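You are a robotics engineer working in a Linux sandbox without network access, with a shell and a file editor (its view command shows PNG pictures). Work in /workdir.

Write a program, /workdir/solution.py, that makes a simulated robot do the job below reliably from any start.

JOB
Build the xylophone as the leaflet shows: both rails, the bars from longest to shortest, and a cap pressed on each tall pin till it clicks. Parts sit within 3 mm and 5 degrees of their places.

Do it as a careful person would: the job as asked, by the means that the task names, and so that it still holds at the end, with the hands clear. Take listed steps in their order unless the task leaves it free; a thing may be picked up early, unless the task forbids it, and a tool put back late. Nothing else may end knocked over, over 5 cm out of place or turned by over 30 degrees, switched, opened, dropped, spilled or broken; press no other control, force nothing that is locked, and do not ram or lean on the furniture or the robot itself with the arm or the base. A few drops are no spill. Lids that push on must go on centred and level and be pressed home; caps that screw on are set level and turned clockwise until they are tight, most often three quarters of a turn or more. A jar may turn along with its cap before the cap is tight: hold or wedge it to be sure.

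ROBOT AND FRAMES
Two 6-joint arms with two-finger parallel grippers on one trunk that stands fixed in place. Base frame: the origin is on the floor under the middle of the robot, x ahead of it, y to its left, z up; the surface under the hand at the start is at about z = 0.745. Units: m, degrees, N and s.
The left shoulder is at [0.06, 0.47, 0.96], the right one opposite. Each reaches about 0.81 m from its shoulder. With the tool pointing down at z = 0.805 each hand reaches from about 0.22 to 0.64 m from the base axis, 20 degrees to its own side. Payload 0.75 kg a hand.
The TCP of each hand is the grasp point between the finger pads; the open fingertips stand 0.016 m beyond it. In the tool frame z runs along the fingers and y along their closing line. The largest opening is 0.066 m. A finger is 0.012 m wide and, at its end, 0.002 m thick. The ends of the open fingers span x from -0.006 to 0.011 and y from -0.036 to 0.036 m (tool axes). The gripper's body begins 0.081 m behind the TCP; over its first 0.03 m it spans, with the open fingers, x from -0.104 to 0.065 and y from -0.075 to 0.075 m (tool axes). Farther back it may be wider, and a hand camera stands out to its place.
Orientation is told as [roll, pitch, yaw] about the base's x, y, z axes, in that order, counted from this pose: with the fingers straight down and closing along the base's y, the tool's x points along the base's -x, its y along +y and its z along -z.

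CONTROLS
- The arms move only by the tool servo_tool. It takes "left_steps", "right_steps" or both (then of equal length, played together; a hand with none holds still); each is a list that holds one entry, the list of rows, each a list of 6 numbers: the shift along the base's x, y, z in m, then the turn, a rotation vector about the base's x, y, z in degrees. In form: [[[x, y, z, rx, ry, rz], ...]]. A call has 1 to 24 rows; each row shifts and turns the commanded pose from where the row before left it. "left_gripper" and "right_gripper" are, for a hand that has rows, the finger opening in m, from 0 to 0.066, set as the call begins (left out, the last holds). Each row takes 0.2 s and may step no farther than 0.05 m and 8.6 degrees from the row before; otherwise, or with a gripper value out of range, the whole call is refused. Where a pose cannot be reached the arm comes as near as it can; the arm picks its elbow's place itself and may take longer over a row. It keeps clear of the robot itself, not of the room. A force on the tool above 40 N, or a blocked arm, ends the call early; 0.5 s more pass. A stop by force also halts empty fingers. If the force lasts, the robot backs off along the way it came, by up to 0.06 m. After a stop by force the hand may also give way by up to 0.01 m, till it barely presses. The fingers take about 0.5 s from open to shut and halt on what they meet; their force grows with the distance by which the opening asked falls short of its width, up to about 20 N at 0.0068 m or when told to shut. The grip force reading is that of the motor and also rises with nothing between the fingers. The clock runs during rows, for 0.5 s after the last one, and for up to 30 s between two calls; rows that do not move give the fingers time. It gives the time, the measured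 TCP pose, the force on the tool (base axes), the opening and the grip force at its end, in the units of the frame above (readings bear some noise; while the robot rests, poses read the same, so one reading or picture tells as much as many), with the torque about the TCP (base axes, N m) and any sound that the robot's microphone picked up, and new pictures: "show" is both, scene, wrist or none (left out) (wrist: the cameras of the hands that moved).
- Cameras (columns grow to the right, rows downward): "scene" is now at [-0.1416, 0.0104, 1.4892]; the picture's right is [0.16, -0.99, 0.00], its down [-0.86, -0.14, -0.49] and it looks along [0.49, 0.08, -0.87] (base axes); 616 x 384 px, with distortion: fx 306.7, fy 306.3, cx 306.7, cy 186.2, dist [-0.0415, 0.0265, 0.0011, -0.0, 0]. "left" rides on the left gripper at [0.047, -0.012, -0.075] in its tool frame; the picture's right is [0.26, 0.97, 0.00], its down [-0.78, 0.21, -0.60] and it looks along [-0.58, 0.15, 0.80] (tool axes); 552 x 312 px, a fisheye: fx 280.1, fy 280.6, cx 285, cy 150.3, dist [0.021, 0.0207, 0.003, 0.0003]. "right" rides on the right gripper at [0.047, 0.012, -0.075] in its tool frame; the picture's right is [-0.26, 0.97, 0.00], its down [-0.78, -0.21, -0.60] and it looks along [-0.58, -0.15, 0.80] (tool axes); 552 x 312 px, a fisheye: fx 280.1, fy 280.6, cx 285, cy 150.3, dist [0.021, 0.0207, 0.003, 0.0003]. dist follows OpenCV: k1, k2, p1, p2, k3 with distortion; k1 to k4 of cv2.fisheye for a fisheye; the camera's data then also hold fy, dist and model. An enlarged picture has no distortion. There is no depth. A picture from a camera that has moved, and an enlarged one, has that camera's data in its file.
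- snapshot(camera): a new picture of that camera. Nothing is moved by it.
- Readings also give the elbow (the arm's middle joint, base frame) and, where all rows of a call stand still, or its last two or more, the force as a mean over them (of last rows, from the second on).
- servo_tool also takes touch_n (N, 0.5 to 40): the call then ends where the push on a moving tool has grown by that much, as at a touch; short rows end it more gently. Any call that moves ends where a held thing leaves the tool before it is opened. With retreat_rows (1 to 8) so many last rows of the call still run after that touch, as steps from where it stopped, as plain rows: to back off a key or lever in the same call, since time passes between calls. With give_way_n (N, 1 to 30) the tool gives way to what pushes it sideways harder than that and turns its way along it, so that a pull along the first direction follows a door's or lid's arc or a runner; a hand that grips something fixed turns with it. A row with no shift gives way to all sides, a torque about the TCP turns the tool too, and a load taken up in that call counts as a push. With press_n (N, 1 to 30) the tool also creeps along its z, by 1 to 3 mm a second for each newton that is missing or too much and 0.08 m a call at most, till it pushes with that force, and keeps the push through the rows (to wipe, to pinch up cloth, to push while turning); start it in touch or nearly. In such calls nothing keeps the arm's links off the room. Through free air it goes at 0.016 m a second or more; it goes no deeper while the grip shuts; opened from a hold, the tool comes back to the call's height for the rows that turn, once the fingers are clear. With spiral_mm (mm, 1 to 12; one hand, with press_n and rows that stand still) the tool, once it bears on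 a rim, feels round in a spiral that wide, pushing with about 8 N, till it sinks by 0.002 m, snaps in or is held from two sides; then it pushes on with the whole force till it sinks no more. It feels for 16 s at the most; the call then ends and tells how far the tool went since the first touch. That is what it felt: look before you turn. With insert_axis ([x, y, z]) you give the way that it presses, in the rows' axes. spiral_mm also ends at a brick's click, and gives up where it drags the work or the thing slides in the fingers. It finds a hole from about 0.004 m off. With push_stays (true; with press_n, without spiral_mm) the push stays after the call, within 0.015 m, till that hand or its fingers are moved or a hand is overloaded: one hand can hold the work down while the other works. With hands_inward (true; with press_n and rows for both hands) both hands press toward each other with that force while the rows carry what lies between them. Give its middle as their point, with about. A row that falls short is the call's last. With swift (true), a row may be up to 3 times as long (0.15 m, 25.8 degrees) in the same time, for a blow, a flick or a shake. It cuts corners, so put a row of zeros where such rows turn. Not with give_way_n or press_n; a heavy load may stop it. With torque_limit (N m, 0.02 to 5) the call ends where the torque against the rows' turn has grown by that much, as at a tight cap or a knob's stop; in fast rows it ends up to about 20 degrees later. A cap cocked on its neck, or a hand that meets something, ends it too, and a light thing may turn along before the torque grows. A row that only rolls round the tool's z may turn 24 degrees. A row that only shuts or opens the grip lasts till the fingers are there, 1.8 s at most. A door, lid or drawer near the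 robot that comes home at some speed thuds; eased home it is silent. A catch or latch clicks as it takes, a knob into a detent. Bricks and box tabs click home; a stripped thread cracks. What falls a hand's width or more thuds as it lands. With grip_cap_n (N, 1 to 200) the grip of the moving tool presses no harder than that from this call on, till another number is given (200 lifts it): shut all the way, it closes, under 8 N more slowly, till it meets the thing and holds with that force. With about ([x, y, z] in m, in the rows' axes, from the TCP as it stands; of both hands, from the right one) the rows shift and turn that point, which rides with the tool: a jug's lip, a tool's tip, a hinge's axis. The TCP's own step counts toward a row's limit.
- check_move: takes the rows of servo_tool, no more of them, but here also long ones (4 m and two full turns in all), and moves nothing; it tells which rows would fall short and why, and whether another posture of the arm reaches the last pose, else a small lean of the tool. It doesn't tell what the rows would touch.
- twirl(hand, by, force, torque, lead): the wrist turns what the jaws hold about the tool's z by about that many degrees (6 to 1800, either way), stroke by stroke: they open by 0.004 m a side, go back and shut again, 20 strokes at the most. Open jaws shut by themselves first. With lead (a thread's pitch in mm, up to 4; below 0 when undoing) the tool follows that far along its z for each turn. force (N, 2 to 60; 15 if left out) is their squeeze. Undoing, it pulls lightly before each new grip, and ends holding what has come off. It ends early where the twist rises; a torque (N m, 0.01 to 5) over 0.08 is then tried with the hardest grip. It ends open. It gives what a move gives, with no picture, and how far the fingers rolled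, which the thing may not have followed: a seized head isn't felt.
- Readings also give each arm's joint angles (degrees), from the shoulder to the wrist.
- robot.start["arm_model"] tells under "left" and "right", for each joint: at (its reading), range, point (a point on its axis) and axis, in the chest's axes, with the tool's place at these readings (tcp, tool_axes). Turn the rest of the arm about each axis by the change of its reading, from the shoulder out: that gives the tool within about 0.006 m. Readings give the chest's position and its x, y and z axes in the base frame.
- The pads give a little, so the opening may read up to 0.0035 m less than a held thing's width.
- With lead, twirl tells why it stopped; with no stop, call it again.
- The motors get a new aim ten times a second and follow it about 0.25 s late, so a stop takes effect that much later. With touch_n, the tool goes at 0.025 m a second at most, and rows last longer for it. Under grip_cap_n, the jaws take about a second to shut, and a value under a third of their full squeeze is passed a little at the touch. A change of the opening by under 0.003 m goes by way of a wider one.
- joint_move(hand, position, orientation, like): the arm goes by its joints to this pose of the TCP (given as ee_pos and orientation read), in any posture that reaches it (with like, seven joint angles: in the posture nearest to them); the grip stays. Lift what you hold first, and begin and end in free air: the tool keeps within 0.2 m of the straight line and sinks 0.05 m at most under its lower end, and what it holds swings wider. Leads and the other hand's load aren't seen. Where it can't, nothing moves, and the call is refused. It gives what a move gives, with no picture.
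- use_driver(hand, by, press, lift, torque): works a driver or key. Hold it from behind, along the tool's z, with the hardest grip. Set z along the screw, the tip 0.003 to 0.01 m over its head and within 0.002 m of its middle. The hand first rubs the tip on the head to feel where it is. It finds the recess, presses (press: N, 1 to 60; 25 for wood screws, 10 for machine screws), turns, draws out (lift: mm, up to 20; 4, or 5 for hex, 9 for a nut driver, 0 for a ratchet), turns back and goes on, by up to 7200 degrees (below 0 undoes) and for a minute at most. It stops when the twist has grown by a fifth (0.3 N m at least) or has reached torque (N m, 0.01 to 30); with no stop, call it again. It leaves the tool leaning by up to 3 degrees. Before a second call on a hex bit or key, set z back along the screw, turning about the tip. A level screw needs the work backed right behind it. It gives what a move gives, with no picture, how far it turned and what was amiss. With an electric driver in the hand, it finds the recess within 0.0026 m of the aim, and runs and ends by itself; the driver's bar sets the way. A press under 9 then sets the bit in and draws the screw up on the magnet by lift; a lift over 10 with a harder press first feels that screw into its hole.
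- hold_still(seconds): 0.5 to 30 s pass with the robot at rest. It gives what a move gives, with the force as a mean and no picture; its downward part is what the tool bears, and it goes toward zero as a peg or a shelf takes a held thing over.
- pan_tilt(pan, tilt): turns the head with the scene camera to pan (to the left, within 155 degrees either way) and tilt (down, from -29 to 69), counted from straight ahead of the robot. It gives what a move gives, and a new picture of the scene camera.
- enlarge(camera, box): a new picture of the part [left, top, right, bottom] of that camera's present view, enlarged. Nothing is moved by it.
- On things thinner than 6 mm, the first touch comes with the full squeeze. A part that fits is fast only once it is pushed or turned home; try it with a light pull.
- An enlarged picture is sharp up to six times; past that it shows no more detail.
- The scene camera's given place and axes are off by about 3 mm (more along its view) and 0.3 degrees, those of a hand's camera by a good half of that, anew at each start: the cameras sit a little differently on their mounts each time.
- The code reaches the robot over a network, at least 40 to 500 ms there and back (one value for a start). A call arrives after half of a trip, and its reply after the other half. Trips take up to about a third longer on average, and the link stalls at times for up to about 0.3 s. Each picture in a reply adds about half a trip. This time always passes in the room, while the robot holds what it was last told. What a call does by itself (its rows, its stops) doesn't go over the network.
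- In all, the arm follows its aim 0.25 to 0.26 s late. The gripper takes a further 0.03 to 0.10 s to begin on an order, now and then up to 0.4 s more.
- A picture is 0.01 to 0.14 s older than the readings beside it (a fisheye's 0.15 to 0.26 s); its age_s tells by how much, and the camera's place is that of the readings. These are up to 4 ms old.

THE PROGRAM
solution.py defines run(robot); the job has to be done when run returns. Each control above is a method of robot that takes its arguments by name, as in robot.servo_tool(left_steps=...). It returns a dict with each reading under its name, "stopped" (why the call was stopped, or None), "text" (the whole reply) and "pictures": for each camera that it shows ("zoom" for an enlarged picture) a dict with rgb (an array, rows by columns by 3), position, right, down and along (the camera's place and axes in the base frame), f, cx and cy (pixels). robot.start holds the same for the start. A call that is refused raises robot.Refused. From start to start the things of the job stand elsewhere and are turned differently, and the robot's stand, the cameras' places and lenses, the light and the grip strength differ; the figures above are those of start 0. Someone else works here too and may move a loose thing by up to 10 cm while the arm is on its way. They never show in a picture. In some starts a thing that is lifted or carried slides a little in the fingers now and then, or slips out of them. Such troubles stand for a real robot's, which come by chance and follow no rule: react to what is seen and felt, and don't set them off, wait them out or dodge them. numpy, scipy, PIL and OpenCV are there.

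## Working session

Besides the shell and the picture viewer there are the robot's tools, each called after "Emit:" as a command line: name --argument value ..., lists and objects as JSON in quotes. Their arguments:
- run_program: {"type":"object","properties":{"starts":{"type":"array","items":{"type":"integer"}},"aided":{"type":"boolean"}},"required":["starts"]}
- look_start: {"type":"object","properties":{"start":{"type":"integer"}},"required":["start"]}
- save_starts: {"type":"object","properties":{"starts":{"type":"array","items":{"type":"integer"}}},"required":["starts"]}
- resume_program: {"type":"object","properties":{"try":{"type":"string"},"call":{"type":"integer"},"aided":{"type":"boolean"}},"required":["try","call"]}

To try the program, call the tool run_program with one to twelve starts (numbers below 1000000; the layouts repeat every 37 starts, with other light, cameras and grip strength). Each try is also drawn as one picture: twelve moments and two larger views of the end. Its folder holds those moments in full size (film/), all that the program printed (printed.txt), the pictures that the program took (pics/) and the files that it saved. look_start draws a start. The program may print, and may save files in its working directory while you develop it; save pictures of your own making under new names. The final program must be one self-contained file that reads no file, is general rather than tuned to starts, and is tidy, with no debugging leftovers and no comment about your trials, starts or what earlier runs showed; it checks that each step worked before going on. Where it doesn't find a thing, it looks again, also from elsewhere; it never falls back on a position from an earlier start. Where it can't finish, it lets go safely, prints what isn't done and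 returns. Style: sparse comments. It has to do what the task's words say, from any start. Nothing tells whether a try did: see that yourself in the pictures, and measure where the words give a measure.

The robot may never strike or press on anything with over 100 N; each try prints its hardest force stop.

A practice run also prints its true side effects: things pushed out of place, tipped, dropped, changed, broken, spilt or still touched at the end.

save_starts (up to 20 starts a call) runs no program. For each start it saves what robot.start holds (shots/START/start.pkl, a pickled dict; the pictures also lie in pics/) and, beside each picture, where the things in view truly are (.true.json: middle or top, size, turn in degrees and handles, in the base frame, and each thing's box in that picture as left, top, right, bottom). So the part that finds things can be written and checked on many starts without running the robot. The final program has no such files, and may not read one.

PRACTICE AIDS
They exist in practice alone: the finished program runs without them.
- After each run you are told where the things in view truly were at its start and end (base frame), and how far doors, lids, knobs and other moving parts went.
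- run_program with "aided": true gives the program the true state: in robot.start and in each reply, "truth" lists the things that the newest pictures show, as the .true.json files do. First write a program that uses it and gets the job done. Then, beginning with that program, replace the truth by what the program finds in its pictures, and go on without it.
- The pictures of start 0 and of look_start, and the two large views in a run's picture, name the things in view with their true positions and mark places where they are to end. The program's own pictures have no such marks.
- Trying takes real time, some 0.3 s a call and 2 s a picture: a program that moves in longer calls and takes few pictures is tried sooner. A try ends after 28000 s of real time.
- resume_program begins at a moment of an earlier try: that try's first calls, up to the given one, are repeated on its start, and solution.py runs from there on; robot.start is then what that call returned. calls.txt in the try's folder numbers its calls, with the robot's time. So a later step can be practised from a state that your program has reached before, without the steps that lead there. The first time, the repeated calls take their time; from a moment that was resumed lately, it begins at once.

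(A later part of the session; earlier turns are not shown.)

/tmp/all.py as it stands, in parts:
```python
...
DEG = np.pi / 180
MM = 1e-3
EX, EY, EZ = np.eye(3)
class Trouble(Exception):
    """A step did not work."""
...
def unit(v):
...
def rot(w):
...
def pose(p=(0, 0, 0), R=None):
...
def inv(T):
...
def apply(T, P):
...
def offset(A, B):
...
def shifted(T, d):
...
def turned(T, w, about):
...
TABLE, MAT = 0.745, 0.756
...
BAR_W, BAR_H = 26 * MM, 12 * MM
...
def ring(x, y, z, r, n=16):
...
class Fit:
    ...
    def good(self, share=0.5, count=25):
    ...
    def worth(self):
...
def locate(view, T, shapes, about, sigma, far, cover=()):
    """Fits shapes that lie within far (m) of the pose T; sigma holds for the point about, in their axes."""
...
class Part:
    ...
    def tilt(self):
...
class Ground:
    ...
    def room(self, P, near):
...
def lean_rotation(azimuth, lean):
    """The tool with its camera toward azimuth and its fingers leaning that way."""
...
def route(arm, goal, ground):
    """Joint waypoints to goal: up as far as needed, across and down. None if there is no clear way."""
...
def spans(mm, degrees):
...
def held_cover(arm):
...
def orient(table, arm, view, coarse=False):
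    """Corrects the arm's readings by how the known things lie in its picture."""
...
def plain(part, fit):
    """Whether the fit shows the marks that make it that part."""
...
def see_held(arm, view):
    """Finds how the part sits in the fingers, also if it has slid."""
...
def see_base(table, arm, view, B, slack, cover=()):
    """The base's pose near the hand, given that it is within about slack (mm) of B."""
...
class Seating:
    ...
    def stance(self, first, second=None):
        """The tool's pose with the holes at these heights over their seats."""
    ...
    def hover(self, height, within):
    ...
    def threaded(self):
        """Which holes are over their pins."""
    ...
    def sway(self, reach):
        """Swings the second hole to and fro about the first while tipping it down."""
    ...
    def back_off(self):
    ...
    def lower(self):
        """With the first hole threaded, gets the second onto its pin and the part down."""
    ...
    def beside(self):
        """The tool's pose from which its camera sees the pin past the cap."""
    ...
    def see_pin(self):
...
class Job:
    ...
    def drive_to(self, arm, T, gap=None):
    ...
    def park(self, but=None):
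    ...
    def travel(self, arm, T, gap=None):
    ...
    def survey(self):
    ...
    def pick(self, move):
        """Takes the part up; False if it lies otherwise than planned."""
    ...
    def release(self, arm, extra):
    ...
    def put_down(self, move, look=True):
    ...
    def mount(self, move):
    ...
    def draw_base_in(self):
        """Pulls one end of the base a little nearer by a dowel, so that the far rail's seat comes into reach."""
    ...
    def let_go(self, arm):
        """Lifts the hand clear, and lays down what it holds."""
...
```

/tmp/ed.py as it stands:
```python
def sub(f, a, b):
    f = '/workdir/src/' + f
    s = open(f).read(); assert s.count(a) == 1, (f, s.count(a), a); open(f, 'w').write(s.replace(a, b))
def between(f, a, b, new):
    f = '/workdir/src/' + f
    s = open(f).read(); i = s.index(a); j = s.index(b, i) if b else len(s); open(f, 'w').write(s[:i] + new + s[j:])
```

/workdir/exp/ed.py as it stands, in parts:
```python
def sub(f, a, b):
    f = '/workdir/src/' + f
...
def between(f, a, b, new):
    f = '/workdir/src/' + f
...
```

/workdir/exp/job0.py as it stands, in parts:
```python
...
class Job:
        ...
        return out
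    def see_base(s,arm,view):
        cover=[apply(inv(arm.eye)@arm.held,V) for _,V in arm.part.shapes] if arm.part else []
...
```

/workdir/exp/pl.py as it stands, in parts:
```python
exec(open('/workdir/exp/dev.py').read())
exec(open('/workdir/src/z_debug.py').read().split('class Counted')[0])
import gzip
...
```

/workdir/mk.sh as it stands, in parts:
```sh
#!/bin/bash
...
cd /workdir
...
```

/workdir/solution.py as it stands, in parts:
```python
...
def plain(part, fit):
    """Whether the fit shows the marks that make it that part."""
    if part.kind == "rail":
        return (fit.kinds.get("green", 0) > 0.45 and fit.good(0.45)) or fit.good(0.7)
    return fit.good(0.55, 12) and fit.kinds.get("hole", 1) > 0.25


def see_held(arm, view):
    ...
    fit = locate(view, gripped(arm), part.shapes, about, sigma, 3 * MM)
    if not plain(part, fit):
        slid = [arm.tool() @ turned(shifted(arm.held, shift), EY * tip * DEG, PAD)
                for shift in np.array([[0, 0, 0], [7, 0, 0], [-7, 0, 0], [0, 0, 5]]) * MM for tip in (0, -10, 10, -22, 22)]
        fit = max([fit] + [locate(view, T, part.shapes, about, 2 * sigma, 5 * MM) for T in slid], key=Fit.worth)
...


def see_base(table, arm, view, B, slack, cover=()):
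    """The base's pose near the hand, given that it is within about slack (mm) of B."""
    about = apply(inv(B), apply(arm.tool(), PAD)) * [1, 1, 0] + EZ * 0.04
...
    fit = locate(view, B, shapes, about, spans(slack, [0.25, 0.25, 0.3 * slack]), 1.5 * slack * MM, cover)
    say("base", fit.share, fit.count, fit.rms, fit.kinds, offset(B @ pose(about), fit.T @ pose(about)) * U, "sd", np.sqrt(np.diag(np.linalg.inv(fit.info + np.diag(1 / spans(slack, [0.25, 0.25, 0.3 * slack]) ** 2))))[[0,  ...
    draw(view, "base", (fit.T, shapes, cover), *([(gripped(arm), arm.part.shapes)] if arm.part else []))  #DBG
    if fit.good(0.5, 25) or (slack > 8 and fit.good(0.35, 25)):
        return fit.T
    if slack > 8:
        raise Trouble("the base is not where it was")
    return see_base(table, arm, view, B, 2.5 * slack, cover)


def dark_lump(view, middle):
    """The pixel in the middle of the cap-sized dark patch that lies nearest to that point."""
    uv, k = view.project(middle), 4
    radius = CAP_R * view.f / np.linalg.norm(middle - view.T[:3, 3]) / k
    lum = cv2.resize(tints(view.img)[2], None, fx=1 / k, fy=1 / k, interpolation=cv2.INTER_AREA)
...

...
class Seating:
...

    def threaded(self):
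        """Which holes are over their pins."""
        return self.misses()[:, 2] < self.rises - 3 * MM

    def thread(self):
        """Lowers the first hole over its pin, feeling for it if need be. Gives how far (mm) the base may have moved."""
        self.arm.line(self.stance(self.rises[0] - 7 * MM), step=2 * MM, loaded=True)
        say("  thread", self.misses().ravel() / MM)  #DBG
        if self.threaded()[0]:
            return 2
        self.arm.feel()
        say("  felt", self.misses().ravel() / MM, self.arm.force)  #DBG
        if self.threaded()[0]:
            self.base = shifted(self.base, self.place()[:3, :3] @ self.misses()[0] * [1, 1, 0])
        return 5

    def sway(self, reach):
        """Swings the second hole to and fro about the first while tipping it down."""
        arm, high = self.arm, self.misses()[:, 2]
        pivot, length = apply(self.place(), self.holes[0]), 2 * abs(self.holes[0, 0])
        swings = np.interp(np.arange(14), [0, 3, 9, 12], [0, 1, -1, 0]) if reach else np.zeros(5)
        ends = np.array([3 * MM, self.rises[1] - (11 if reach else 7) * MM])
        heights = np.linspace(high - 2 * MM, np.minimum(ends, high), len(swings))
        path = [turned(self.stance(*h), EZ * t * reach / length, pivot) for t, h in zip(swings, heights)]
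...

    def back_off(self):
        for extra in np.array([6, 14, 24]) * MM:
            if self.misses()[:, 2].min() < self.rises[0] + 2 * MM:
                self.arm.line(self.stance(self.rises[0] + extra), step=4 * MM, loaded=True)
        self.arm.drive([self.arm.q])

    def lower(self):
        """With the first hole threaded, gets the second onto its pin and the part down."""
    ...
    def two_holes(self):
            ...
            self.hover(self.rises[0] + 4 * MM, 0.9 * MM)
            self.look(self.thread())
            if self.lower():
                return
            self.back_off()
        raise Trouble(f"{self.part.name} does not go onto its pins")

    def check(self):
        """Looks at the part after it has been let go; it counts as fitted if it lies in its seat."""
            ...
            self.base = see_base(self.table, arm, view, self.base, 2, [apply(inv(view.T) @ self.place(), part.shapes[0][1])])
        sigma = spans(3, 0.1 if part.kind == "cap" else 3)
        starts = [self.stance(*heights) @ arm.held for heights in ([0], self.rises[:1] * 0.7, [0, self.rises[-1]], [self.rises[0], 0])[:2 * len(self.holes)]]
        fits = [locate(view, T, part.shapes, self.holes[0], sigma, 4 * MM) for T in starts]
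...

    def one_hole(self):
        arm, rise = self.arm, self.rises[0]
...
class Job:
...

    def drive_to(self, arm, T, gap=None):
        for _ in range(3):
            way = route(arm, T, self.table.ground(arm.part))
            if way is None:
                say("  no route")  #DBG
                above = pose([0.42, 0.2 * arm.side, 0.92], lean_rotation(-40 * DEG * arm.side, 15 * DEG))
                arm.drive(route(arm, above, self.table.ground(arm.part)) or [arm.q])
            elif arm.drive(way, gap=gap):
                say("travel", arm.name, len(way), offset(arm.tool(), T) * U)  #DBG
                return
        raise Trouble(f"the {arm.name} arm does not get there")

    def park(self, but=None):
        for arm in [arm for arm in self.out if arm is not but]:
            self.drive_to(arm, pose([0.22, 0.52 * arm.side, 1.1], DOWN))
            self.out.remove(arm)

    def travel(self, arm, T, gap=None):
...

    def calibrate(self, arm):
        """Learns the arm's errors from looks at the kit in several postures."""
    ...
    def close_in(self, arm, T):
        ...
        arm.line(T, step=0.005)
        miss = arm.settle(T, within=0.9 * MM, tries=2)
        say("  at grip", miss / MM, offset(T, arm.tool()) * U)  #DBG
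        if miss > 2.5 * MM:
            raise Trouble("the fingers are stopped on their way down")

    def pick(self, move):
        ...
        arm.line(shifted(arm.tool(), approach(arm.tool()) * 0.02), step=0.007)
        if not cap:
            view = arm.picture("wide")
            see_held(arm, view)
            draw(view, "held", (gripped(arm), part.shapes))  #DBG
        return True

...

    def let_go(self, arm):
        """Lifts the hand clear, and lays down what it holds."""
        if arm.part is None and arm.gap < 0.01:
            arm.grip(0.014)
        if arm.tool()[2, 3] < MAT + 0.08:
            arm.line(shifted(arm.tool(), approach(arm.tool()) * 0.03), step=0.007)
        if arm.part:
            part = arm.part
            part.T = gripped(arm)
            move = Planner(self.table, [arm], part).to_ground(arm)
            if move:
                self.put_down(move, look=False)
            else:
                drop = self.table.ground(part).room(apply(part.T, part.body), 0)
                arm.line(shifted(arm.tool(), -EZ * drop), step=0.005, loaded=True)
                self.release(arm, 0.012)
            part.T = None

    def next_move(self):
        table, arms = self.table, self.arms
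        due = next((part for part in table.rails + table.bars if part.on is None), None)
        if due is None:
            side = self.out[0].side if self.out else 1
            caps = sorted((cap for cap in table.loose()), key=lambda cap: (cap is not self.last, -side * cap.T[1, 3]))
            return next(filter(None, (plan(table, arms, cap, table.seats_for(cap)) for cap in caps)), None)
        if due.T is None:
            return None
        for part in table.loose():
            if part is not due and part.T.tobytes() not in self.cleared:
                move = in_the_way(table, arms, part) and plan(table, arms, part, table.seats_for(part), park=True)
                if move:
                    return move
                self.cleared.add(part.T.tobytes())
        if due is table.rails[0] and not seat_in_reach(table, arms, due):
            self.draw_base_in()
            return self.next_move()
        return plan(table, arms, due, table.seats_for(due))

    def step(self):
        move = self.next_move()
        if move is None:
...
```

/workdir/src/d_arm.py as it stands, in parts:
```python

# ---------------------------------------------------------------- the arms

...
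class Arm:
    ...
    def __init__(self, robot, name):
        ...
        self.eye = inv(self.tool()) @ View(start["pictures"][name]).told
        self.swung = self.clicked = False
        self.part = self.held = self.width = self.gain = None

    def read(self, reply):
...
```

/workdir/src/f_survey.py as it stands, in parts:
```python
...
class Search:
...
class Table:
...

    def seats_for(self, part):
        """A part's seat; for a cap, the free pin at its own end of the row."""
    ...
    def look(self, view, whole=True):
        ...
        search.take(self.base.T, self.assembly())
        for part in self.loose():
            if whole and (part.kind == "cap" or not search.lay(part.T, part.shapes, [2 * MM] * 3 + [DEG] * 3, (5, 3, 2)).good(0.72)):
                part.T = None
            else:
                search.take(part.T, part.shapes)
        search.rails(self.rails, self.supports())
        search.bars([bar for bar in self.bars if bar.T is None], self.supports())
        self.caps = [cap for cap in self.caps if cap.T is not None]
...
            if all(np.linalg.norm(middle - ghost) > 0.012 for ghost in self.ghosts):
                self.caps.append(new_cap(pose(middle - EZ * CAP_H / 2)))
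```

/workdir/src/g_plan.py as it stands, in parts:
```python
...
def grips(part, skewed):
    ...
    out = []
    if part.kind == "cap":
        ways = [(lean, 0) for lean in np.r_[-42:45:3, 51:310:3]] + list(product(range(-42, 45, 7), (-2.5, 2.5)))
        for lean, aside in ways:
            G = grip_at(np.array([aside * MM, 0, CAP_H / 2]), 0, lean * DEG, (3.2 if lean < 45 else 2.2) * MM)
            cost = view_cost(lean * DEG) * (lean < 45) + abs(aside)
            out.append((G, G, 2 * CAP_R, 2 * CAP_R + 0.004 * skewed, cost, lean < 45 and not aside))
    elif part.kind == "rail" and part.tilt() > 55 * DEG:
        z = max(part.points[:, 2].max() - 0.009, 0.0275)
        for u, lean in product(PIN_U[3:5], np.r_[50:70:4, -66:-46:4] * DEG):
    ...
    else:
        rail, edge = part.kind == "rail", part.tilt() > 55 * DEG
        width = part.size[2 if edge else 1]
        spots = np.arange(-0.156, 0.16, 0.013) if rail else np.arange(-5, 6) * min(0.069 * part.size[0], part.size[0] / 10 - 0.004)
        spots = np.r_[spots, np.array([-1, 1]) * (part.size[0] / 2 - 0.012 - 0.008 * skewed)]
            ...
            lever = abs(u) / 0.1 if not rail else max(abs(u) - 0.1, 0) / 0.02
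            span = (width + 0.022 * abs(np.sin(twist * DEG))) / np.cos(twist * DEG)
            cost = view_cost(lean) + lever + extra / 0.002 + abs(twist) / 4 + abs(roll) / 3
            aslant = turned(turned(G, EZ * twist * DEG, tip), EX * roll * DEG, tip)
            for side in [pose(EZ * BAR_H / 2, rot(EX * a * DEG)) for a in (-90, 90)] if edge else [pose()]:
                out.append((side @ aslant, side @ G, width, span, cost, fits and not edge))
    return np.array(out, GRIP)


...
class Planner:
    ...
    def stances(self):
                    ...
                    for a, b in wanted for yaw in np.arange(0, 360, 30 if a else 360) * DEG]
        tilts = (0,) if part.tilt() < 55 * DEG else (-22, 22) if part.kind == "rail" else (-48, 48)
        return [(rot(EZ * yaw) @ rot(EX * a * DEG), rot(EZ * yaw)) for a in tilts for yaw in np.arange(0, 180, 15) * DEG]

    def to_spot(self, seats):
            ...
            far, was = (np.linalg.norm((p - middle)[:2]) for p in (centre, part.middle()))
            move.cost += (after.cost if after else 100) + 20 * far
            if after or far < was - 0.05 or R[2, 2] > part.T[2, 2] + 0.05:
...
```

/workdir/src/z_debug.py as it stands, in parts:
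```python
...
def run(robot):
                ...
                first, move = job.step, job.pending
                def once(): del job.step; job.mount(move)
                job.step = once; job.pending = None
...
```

View /tmp/m.png

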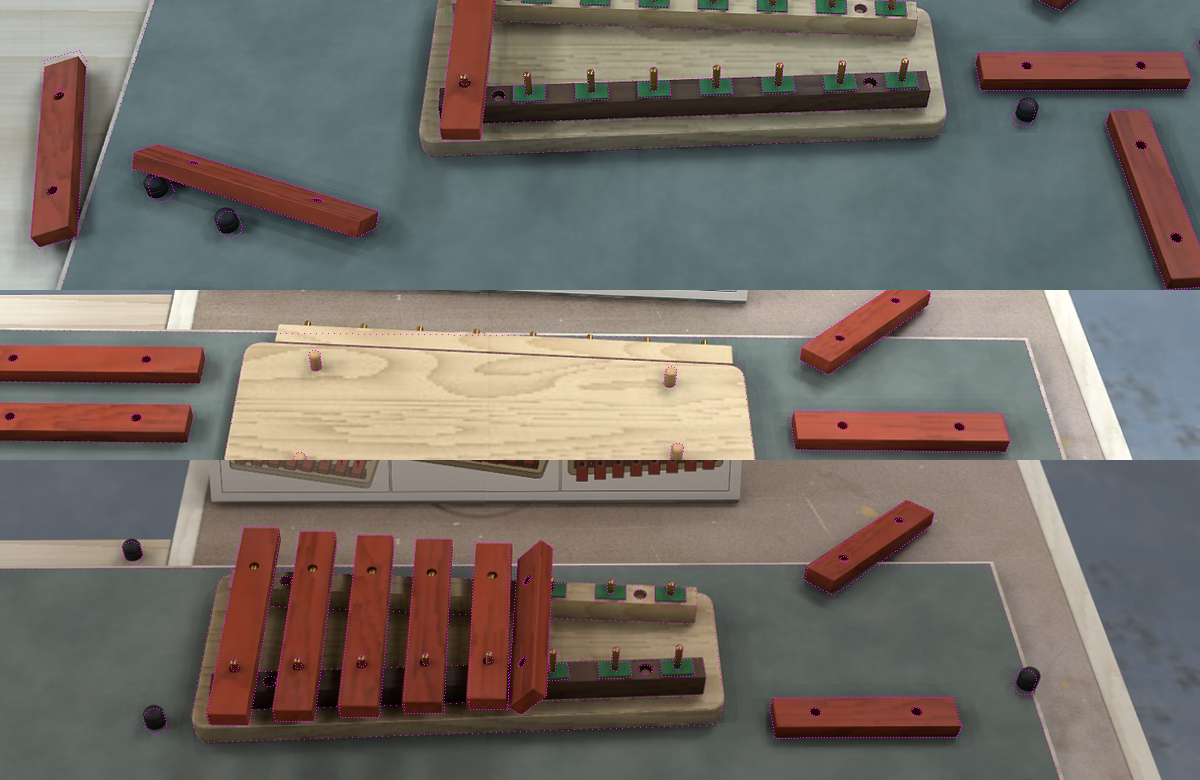

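```bash
cd /workdir && python3 - <<'E'
exec(open('/workdir/exp/ed.py').read())
sub('g_plan.py', '''        rail, edge = part.kind == "rail", part.tilt() > 55 * DEG
        width = part.size[2 if edge else 1]
''', '''        rail = part.kind == "rail"
        sides = [(pose(), part.size[1])] * (part.tilt() < 60 * DEG)
        sides += [(pose(EZ * BAR_H / 2, rot(EX * a * DEG)), BAR_H) for a in (-90, 90) if not rail and part.tilt() > 30 * DEG]
''')
between('g_plan.py', '            span = (width + 0.022', '    return np.array(out, GRIP)', '''            cost = view_cost(lean) + lever + extra / 0.002 + abs(twist) / 4 + abs(roll) / 3
            aslant = turned(turned(G, EZ * twist * DEG, tip), EX * roll * DEG, tip)
            for side, width in sides:
                span = (width + 0.022 * abs(np.sin(twist * DEG))) / np.cos(twist * DEG)
                out.append((side @ aslant, side @ G, width, span, cost, fits and width > BAR_H))
''')
sub('g_plan.py', '''        tilts = (0,) if part.tilt() < 55 * DEG else (-22, 22) if part.kind == "rail" else (-48, 48)
''', '''        if part.kind == "rail":
            tilts = (-22, 22) if part.tilt() > 55 * DEG else (0,)
        else:
            tilts = (0, -48, 48) if part.tilt() > 30 * DEG else (0,)
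''')
sub('g_plan.py', '(after.cost if after else 100) + 20 * far', '(after.cost if after else 100) + 20 * far + 4 * (T[2, 2] < 0.8)')
sub('f_survey.py', '''        for part in self.loose():
            if whole and (part.kind == "cap" or not search.lay(part.T, part.shapes, [2 * MM] * 3 + [DEG] * 3, (5, 3, 2)).good(0.72)):
                part.T = None
            else:
                search.take(part.T, part.shapes)
''', '''        for part in self.loose():
            if not whole or (part.kind != "cap" and search.lay(part.T, part.shapes, [2 * MM] * 3 + [DEG] * 3, (5, 3, 2)).good(0.72)):
                search.take(part.T, part.shapes)
            elif part.kind != "cap":
                part.T = None
''')
sub('f_survey.py', '''        self.caps = [cap for cap in self.caps if cap.T is not None]
        for middle in search.caps(self.supports(), self.allowed):
            if all(''', '''        self.caps = [cap for cap in self.caps if cap.T is not None and not (whole and cap.on is None)]
        for middle in search.caps(self.supports(), self.allowed):
            if (whole or len(self.caps) < 9) and all(''')
sub('h_job.py', '''    return fit.good(0.55, 12) and fit.kinds.get("hole", 1) > 0.25
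''', '''    return fit.good(0.55, 12) and (fit.kinds.get("hole", 1) > 0.25 or fit.kinds["red"] > 0.88)
''')
sub('h_job.py', '''    if not plain(part, fit):
        slid =''', '''    if part.kind == "cap":
        say("held", fit.share, fit.count, fit.rms, fit.kinds, offset(gripped(arm) @ pose(about), fit.T @ pose(about)) * U, "gap", arm.gap / MM)  #DBG
        if not fit.good(0.5, 12):
            fit = max(fit, locate(view, gripped(arm), part.shapes, about, 2 * sigma, 6 * MM), key=Fit.worth)
        arm.held = inv(arm.tool()) @ fit.T if fit.good(0.4, 12) else arm.held
        return
    if not plain(part, fit):
        slid =''')
between('h_job.py', 'def see_base(', 'def dark_lump', '''def see_base(table, arm, view, B, slack, cover=()):
    """The base's pose near the hand, given that it is within about slack (mm) of B."""
    about = apply(inv(B), apply(arm.tool(), PAD)) * [1, 1, 0] + EZ * 0.04
    shapes, cover = table.assembly(), cover or held_cover(arm)
    fit = locate(view, B, shapes, about, spans([slack, slack, 2.5], [0.25, 0.25, 0.3 * slack]), 1.5 * slack * MM, cover)
    if slack > 4 or not fit.good(0.66):
        others = [locate(view, shifted(B, d), shapes, about, spans([6, 6, 3], [0.25, 0.25, 2]), 7 * MM, cover) for d in ring(0, 0, 0, 0.009, 6)]
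        best = max(others, key=Fit.worth)
        say("  base others", fit.worth(), best.worth())  #DBG
        fit = best if best.worth() > fit.worth() + 0.05 else fit
    say("base", fit.share, fit.count, fit.rms, fit.kinds, offset(B @ pose(about), fit.T @ pose(about)) * U)  #DBG
    draw(view, "base", (fit.T, shapes, cover), *([(gripped(arm), arm.part.shapes)] if arm.part else []))  #DBG
    if not fit.good(0.45, 25):
        raise Trouble("the base is not where it was")
    return fit.T


''')
between('h_job.py', '    def threaded(self):', '    def sway(self', '''    def threaded(self):
        """Which holes are over their pins."""
        misses = self.misses()
        return (misses[:, 2] < self.rises - 3 * MM) & (np.linalg.norm(misses[:, :2], axis=1) < 5 * MM)

    def thread(self):
        """Lowers the first hole over its pin; where it hangs on the tip, stirs it there, then lets the robot feel for the hole."""
        arm, top = self.arm, self.rises[0]
        arm.line(self.stance(top - 7 * MM), step=2 * MM, loaded=True)
        say("  thread", self.misses().ravel() / MM)  #DBG
        if self.threaded()[0]:
            return None if self.part.kind == "cap" else self.look(2)
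        T = self.stance(top - MM)
        stir = np.vstack([np.zeros((2, 3)), ring(0, 0, 0, 1.1 * MM, 6), ring(0, 0, 0, 2 * MM, 9), np.zeros((2, 3))])
        arm.drive([arm.joints(shifted(T, d)) for d in stir], loaded=True, load=arm.bearing(3.5))
        say("  stir", self.misses().ravel() / MM, arm.force)  #DBG
        *aside, height = self.misses()[0]
        if height > top - 3 * MM and np.hypot(*aside) < 4 * MM:
            arm.feel(3.5 if self.part.kind == "cap" else 5)
            say("  felt", self.misses().ravel() / MM, arm.force)  #DBG
        self.look(5)

''')
between('h_job.py', '    def back_off(self):', '    def lower(self', '''    def back_off(self):
        for loaded in (True, False, False, False):
            if loaded or self.misses()[:, 2].min() < self.rises[0] + 2 * MM:
                self.arm.line(self.stance(self.rises[0] + 8 * MM), step=4 * MM, loaded=loaded)
        self.arm.drive([self.arm.q])

''')
sub('h_job.py', '''            self.look(self.thread())
''', '''            self.thread()
''')
sub('h_job.py', '''            self.back_off()
        raise Trouble(f"{self.part.name} does not go onto its pins")''', '''            self.back_off()
        for bar in self.table.loose():
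            bar.T = None if bar.kind == "bar" and bar is not self.part else bar.T
        raise Trouble(f"{self.part.name} does not go onto its pins")''')
sub('h_job.py', '''        sigma = spans(3, 0.1 if part.kind == "cap" else 3)
''', '''        sigma = spans([3, 3, 0.3], 0.1) if part.kind == "cap" else spans(3, 3)
''')
sub('h_job.py', '''        if not plain(part, fit):
            part.T = None
            raise Trouble(f"{part.name} is not seen in its seat")''', '''        if not (plain(part, fit) or fit.good(0.4, 16 if part.kind == "cap" else 100)):
            part.T = None
            raise Trouble(f"{part.name} is not seen in its seat")''')
between('h_job.py', '    def one_hole(self):', '# ------', '''    def press(self):
        """Pushes harder and harder till the cap clicks."""
        arm = self.arm
        for force in (10, 14, 18, 22, 26, 30):
            if not arm.clicked:
                arm.drive([arm.joints(self.stance(0))] * 2, loaded=True, load=arm.bearing(force))
                say("  press", force, self.misses().ravel() / MM, arm.force)  #DBG
        arm.drive([arm.q] * 2, loaded=True)

    def one_hole(self):
        arm, rise = self.arm, self.rises[0]
        for _ in range(4):
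            self.see_pin()
            self.hover(rise + 4 * MM, 0.9 * MM)
            self.hover(rise + 3 * MM, 0.7 * MM)
            arm.clicked = False
            self.thread()
            on_pin = self.threaded()[0]
            if on_pin or arm.clicked:
                self.press()
            if arm.clicked:
                return
            draw(arm.picture("close"), "no click", (gripped(arm), self.part.shapes))  #DBG
            self.back_off()
            if on_pin:
                break
            arm.line(self.beside())
            self.look(2)
        raise Trouble("a cap does not click home")


''')
between('h_job.py', '    def drive_to(self', '    def park(self', '''    def drive_to(self, arm, T, gap=None):
        for attempt in range(5):
            way = route(arm, T, self.table.ground(arm.part))
            if way is not None and arm.drive(way, gap=gap):
                say("travel", arm.name, len(way), offset(arm.tool(), T) * U)  #DBG
                return
            say("  no route" if way is None else "  cut short")  #DBG
            above = pose([0.42, 0.2 * arm.side, 0.92], lean_rotation(-40 * DEG * arm.side, 15 * DEG))
            way = way is None and attempt % 2 and route(arm, above, self.table.ground(arm.part))
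            if way:
                arm.drive(way)
            else:
                inward = unit((arm.shoulder - arm.tool()[:3, 3]) * [1, 1, 0]) * (arm.q[2] < 60 * DEG)
                arm.line(shifted(arm.tool(), 0.02 * (EZ + inward)), step=0.007)
        raise Trouble(f"the {arm.name} arm does not get there")

''')
sub('h_job.py', '''    def calibrate(self, arm):''', '''    def look_around(self):
        """Searches the table with the hands' cameras, which see behind things, till the next part is found."""
        table = self.table
        for x, y, azimuth in ((0.5, 0.1, -20), (0.5, 0.33, 0), (0.36, 0.12, -20), (0.36, 0.4, 30)):
            for arm in self.arms:
                self.calibrate(arm)
                self.travel(arm, pose([x, y * arm.side, 0.91], lean_rotation(azimuth * DEG * arm.side, 25 * DEG)), 0.06)
                view = arm.picture("wide")
                orient(table, arm, view)
                table.look(view, whole=False)
                say("look around", len(table.loose()), "loose;", len(table.caps), "caps")  #DBG
                draw(view, "around", (pose(), table.scenery()))  #DBG
                if table.wanted():
                    return

    def calibrate(self, arm):''')
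sub('f_survey.py', '''    def seats_for(self, part):''', '''    def wanted(self):
        """The parts in sight that may be fitted next."""
        due = [part for part in self.rails + self.bars if part.on is None][:1] or self.loose()
        return [part for part in due if part.T is not None]

    def undone(self):
        caps = len(self.free_pins())
        return [part.name for part in self.rails + self.bars if part.on is None] + [f"{caps} of the caps"] * (caps > 0)

    def seats_for(self, part):''')
sub('h_job.py', '''        if miss > 2.5 * MM:
''', '''        if miss > 4.5 * MM or arm.tool()[2, 3] > T[2, 3] + 3.5 * MM:
''')
sub('h_job.py', 'within=0.9 * MM, tries=2)', 'within=0.9 * MM, tries=3)')
sub('h_job.py', '''        if not cap:
            view = arm.picture("wide")
            see_held(arm, view)
            draw(view, "held", (gripped(arm), part.shapes))  #DBG
''', '''        if not (cap and move.skewed):
            view = arm.picture("close" if cap else "wide")
            see_held(arm, view)
            draw(view, "held", (gripped(arm), part.shapes))  #DBG
''')
between('h_job.py', '    def let_go(self, arm):', None, '''    def let_go(self, arm):
        """Lifts the hand clear, and lays down what it holds."""
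        if arm.part is None and arm.gap < 0.01:
            arm.grip(0.014)
        if arm.tool()[2, 3] < MAT + 0.08:
            arm.line(shifted(arm.tool(), approach(arm.tool()) * 0.03), step=0.007)
        if arm.part:
            part = arm.part
            part.T = gripped(arm)
            move = arm.refusals < 2 and Planner(self.table, [arm], part).to_ground(arm)
            arm.refusals += 1
            if move:
                self.put_down(move, look=False)
            else:
                drop = self.table.ground(part).room(apply(part.T, part.body), 0)
                arm.line(shifted(arm.tool(), -EZ * drop), step=0.005, loaded=True)
                self.release(arm, 0.012)
            part.T = None
        arm.refusals = 0

    def next_move(self):
        table, arms, due = self.table, self.arms, self.table.wanted()
        if not due or due[0].kind == "cap":
            side = self.out[0].side if self.out else 1
            due.sort(key=lambda cap: (cap is not self.last, -side * cap.T[1, 3]))
            return next(filter(None, (plan(table, arms, cap, table.seats_for(cap)) for cap in due)), None)
        for part in table.loose():
            if part is not due[0] and part.T.tobytes() not in self.cleared:
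                move = in_the_way(table, arms, part) and plan(table, arms, part, table.seats_for(part), park=True)
                if move:
                    return move
                self.cleared.add(part.T.tobytes())
        if due[0] is table.rails[0] and not seat_in_reach(table, arms, due[0]):
            self.draw_base_in()
            return self.next_move()
        return plan(table, arms, due[0], table.seats_for(due[0]))

    def step(self, fresh):
        """One carry. If there is none to make though the table has just been looked at, the hands' cameras search."""
        table, move = self.table, self.next_move()
        if move is None and fresh:
            for part in table.wanted():
                table.ghosts += [part.middle()] * (part.kind == "cap")
                part.T = None
            self.look_around()
            move = self.next_move()
            table.ghosts = table.ghosts if move else []
        if move is None:
            raise Trouble("the next part is not found or not in reach")
        say("MOVE", move.part.name, describe(move))  #DBG
        self.calibrate(move.arm)
        self.last = move.part
        if self.pick(move):
            self.put_down(move) if move.seat is None else self.mount(move)

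    def retire(self):
        for arm in self.out:
            self.let_go(arm)
        self.park()

    def build(self):
        """Works till the kit is built, or till many steps in a row have brought it no further."""
        stale, idle = self.table.mat is None, 0
        while self.table.undone() and idle < 16:
            left = self.table.undone()
            try:
                if stale:
                    self.retire()
                    self.survey()
                checkpoint(self)  #DBG
                self.step(stale)
                stale = False
            except Exception as trouble:
                say("TROUBLE", trouble if isinstance(trouble, Trouble) else traceback.format_exc())  #DBG
                print(f"Looking again: {trouble}")
                stale, idle = True, idle + 1
            idle = idle + 1 if self.table.undone() == left else 0
        for _ in range(4):
            try:
                self.retire()
                break
            except Exception as trouble:
                print(f"While drawing back: {trouble}")
        say("FAILED" if self.table.undone() else "DONE")  #DBG
        print("Not fitted: " + ", ".join(self.table.undone()) if self.table.undone() else "The xylophone is built.")


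def run(robot):
    Job(robot).build()
''')
sub('d_arm.py', '''        self.swung = self.clicked = False
''', '''        self.swung = self.clicked = False
        self.refusals = 0
''')
sub('z_debug.py', 'def once(): del', 'def once(fresh): del')
E
./mk.sh; timeout 500 python3 exp/pl.py 9 11 17
```

```text
2066 solution.pyTraceback (most recent call last):
  File "/workdir/exp/pl.py", line 14, in <module>
    m=j.next_move()
  File "/tmp/all.py", line 1937, in next_move
    move = in_the_way(table, arms, part) and plan(table, arms, part, table.seats_for(part), park=True)
           ~~~~~~~~~~^^^^^^^^^^^^^^^^^^^
  File "/tmp/all.py", line 1387, in in_the_way
    return kit.height(body, 0.08).any() and Planner(table, arms, part, later=True).least() > max(7, Planner(table, arms, part).least() + 2)
                                            ~~~~~~~^^^^^^^^^^^^^^^^^^^^^^^^^^^^^^^
  File "/tmp/all.py", line 1235, in __init__
    self.grips = grips(part, skewed)
                 ~~~~~^^^^^^^^^^^^^^
  File "/tmp/all.py", line 1198, in grips
    sides = [(pose(), part.size[1])] * (part.tilt() < 60 * DEG)
            ~~~~~~~~~~~~~~~~~~~~~~~~~^~~~~~~~~~~~~~~~~~~~~~~~~~
TypeError: can't multiply sequence by non-int of type 'numpy.bool'
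```

```bash
cd /workdir && python3 - <<'E'
exec(open('/workdir/exp/ed.py').read())
sub('g_plan.py', "sides = [(pose(), part.size[1])] * (part.tilt() < 60 * DEG)", "sides = [(pose(), part.size[1])] if part.tilt() < 60 * DEG else []")
sub('h_job.py', '''table.ghosts += [part.middle()] * (part.kind == "cap")
                part.T = None''', '''part.T = None''')
sub('h_job.py', '''            table.ghosts = table.ghosts if move else []
        if move is None:
''', '''        if move is None:
            table.ghosts = [] if fresh else table.ghosts
''')
E
grep -n '\] \* (' src/*.py; ./mk.sh; timeout 500 python3 exp/pl.py 9 11 17
```

```text
src/c_vision.py:125:        X = V[i[e]] * (1 - t) + V[j[e]] * t
src/c_vision.py:188:            g = np.c_[n, -(n * P[:, :2]).sum(1) / P[:, 2]] * (view.f / P[:, 2:]) @ C[:3, :3]
src/f_survey.py:295:        return [part.name for part in self.rails + self.bars if part.on is None] + [f"{caps} of the caps"] * (caps > 0)
src/f_survey.py:331:        self.head_error = view.T[:3, 2] * (MAT - fit.T[2, 3]) / view.T[2, 2]
2065 solution.py
9 38s l | l | l | l | l | l | r | r | r | r | r | r | r | r | l | l | l | l
11 43s r | l | bar 1:left 0.301,0.227,0.754 0.41,-0.02,-105 u0 z9 l34 c7 skew12,8 | l | l | l | l | r | r | r | r | r | r | r | r | l | l | l | l
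17 36s a cap:left 0.679,0.122,0.745 0.33,-0.02,-150 u-2 z9 l36 c5 | r | l | l | l | bar 3:left 0.305,0.389,0.755 seat u-44 z9 l38 c3 | l | r | r | r | r | r | r | r | r | l | l | l | a cap:left 0.300,0.130,0.745 seat u-1 z10 l9 c3
```

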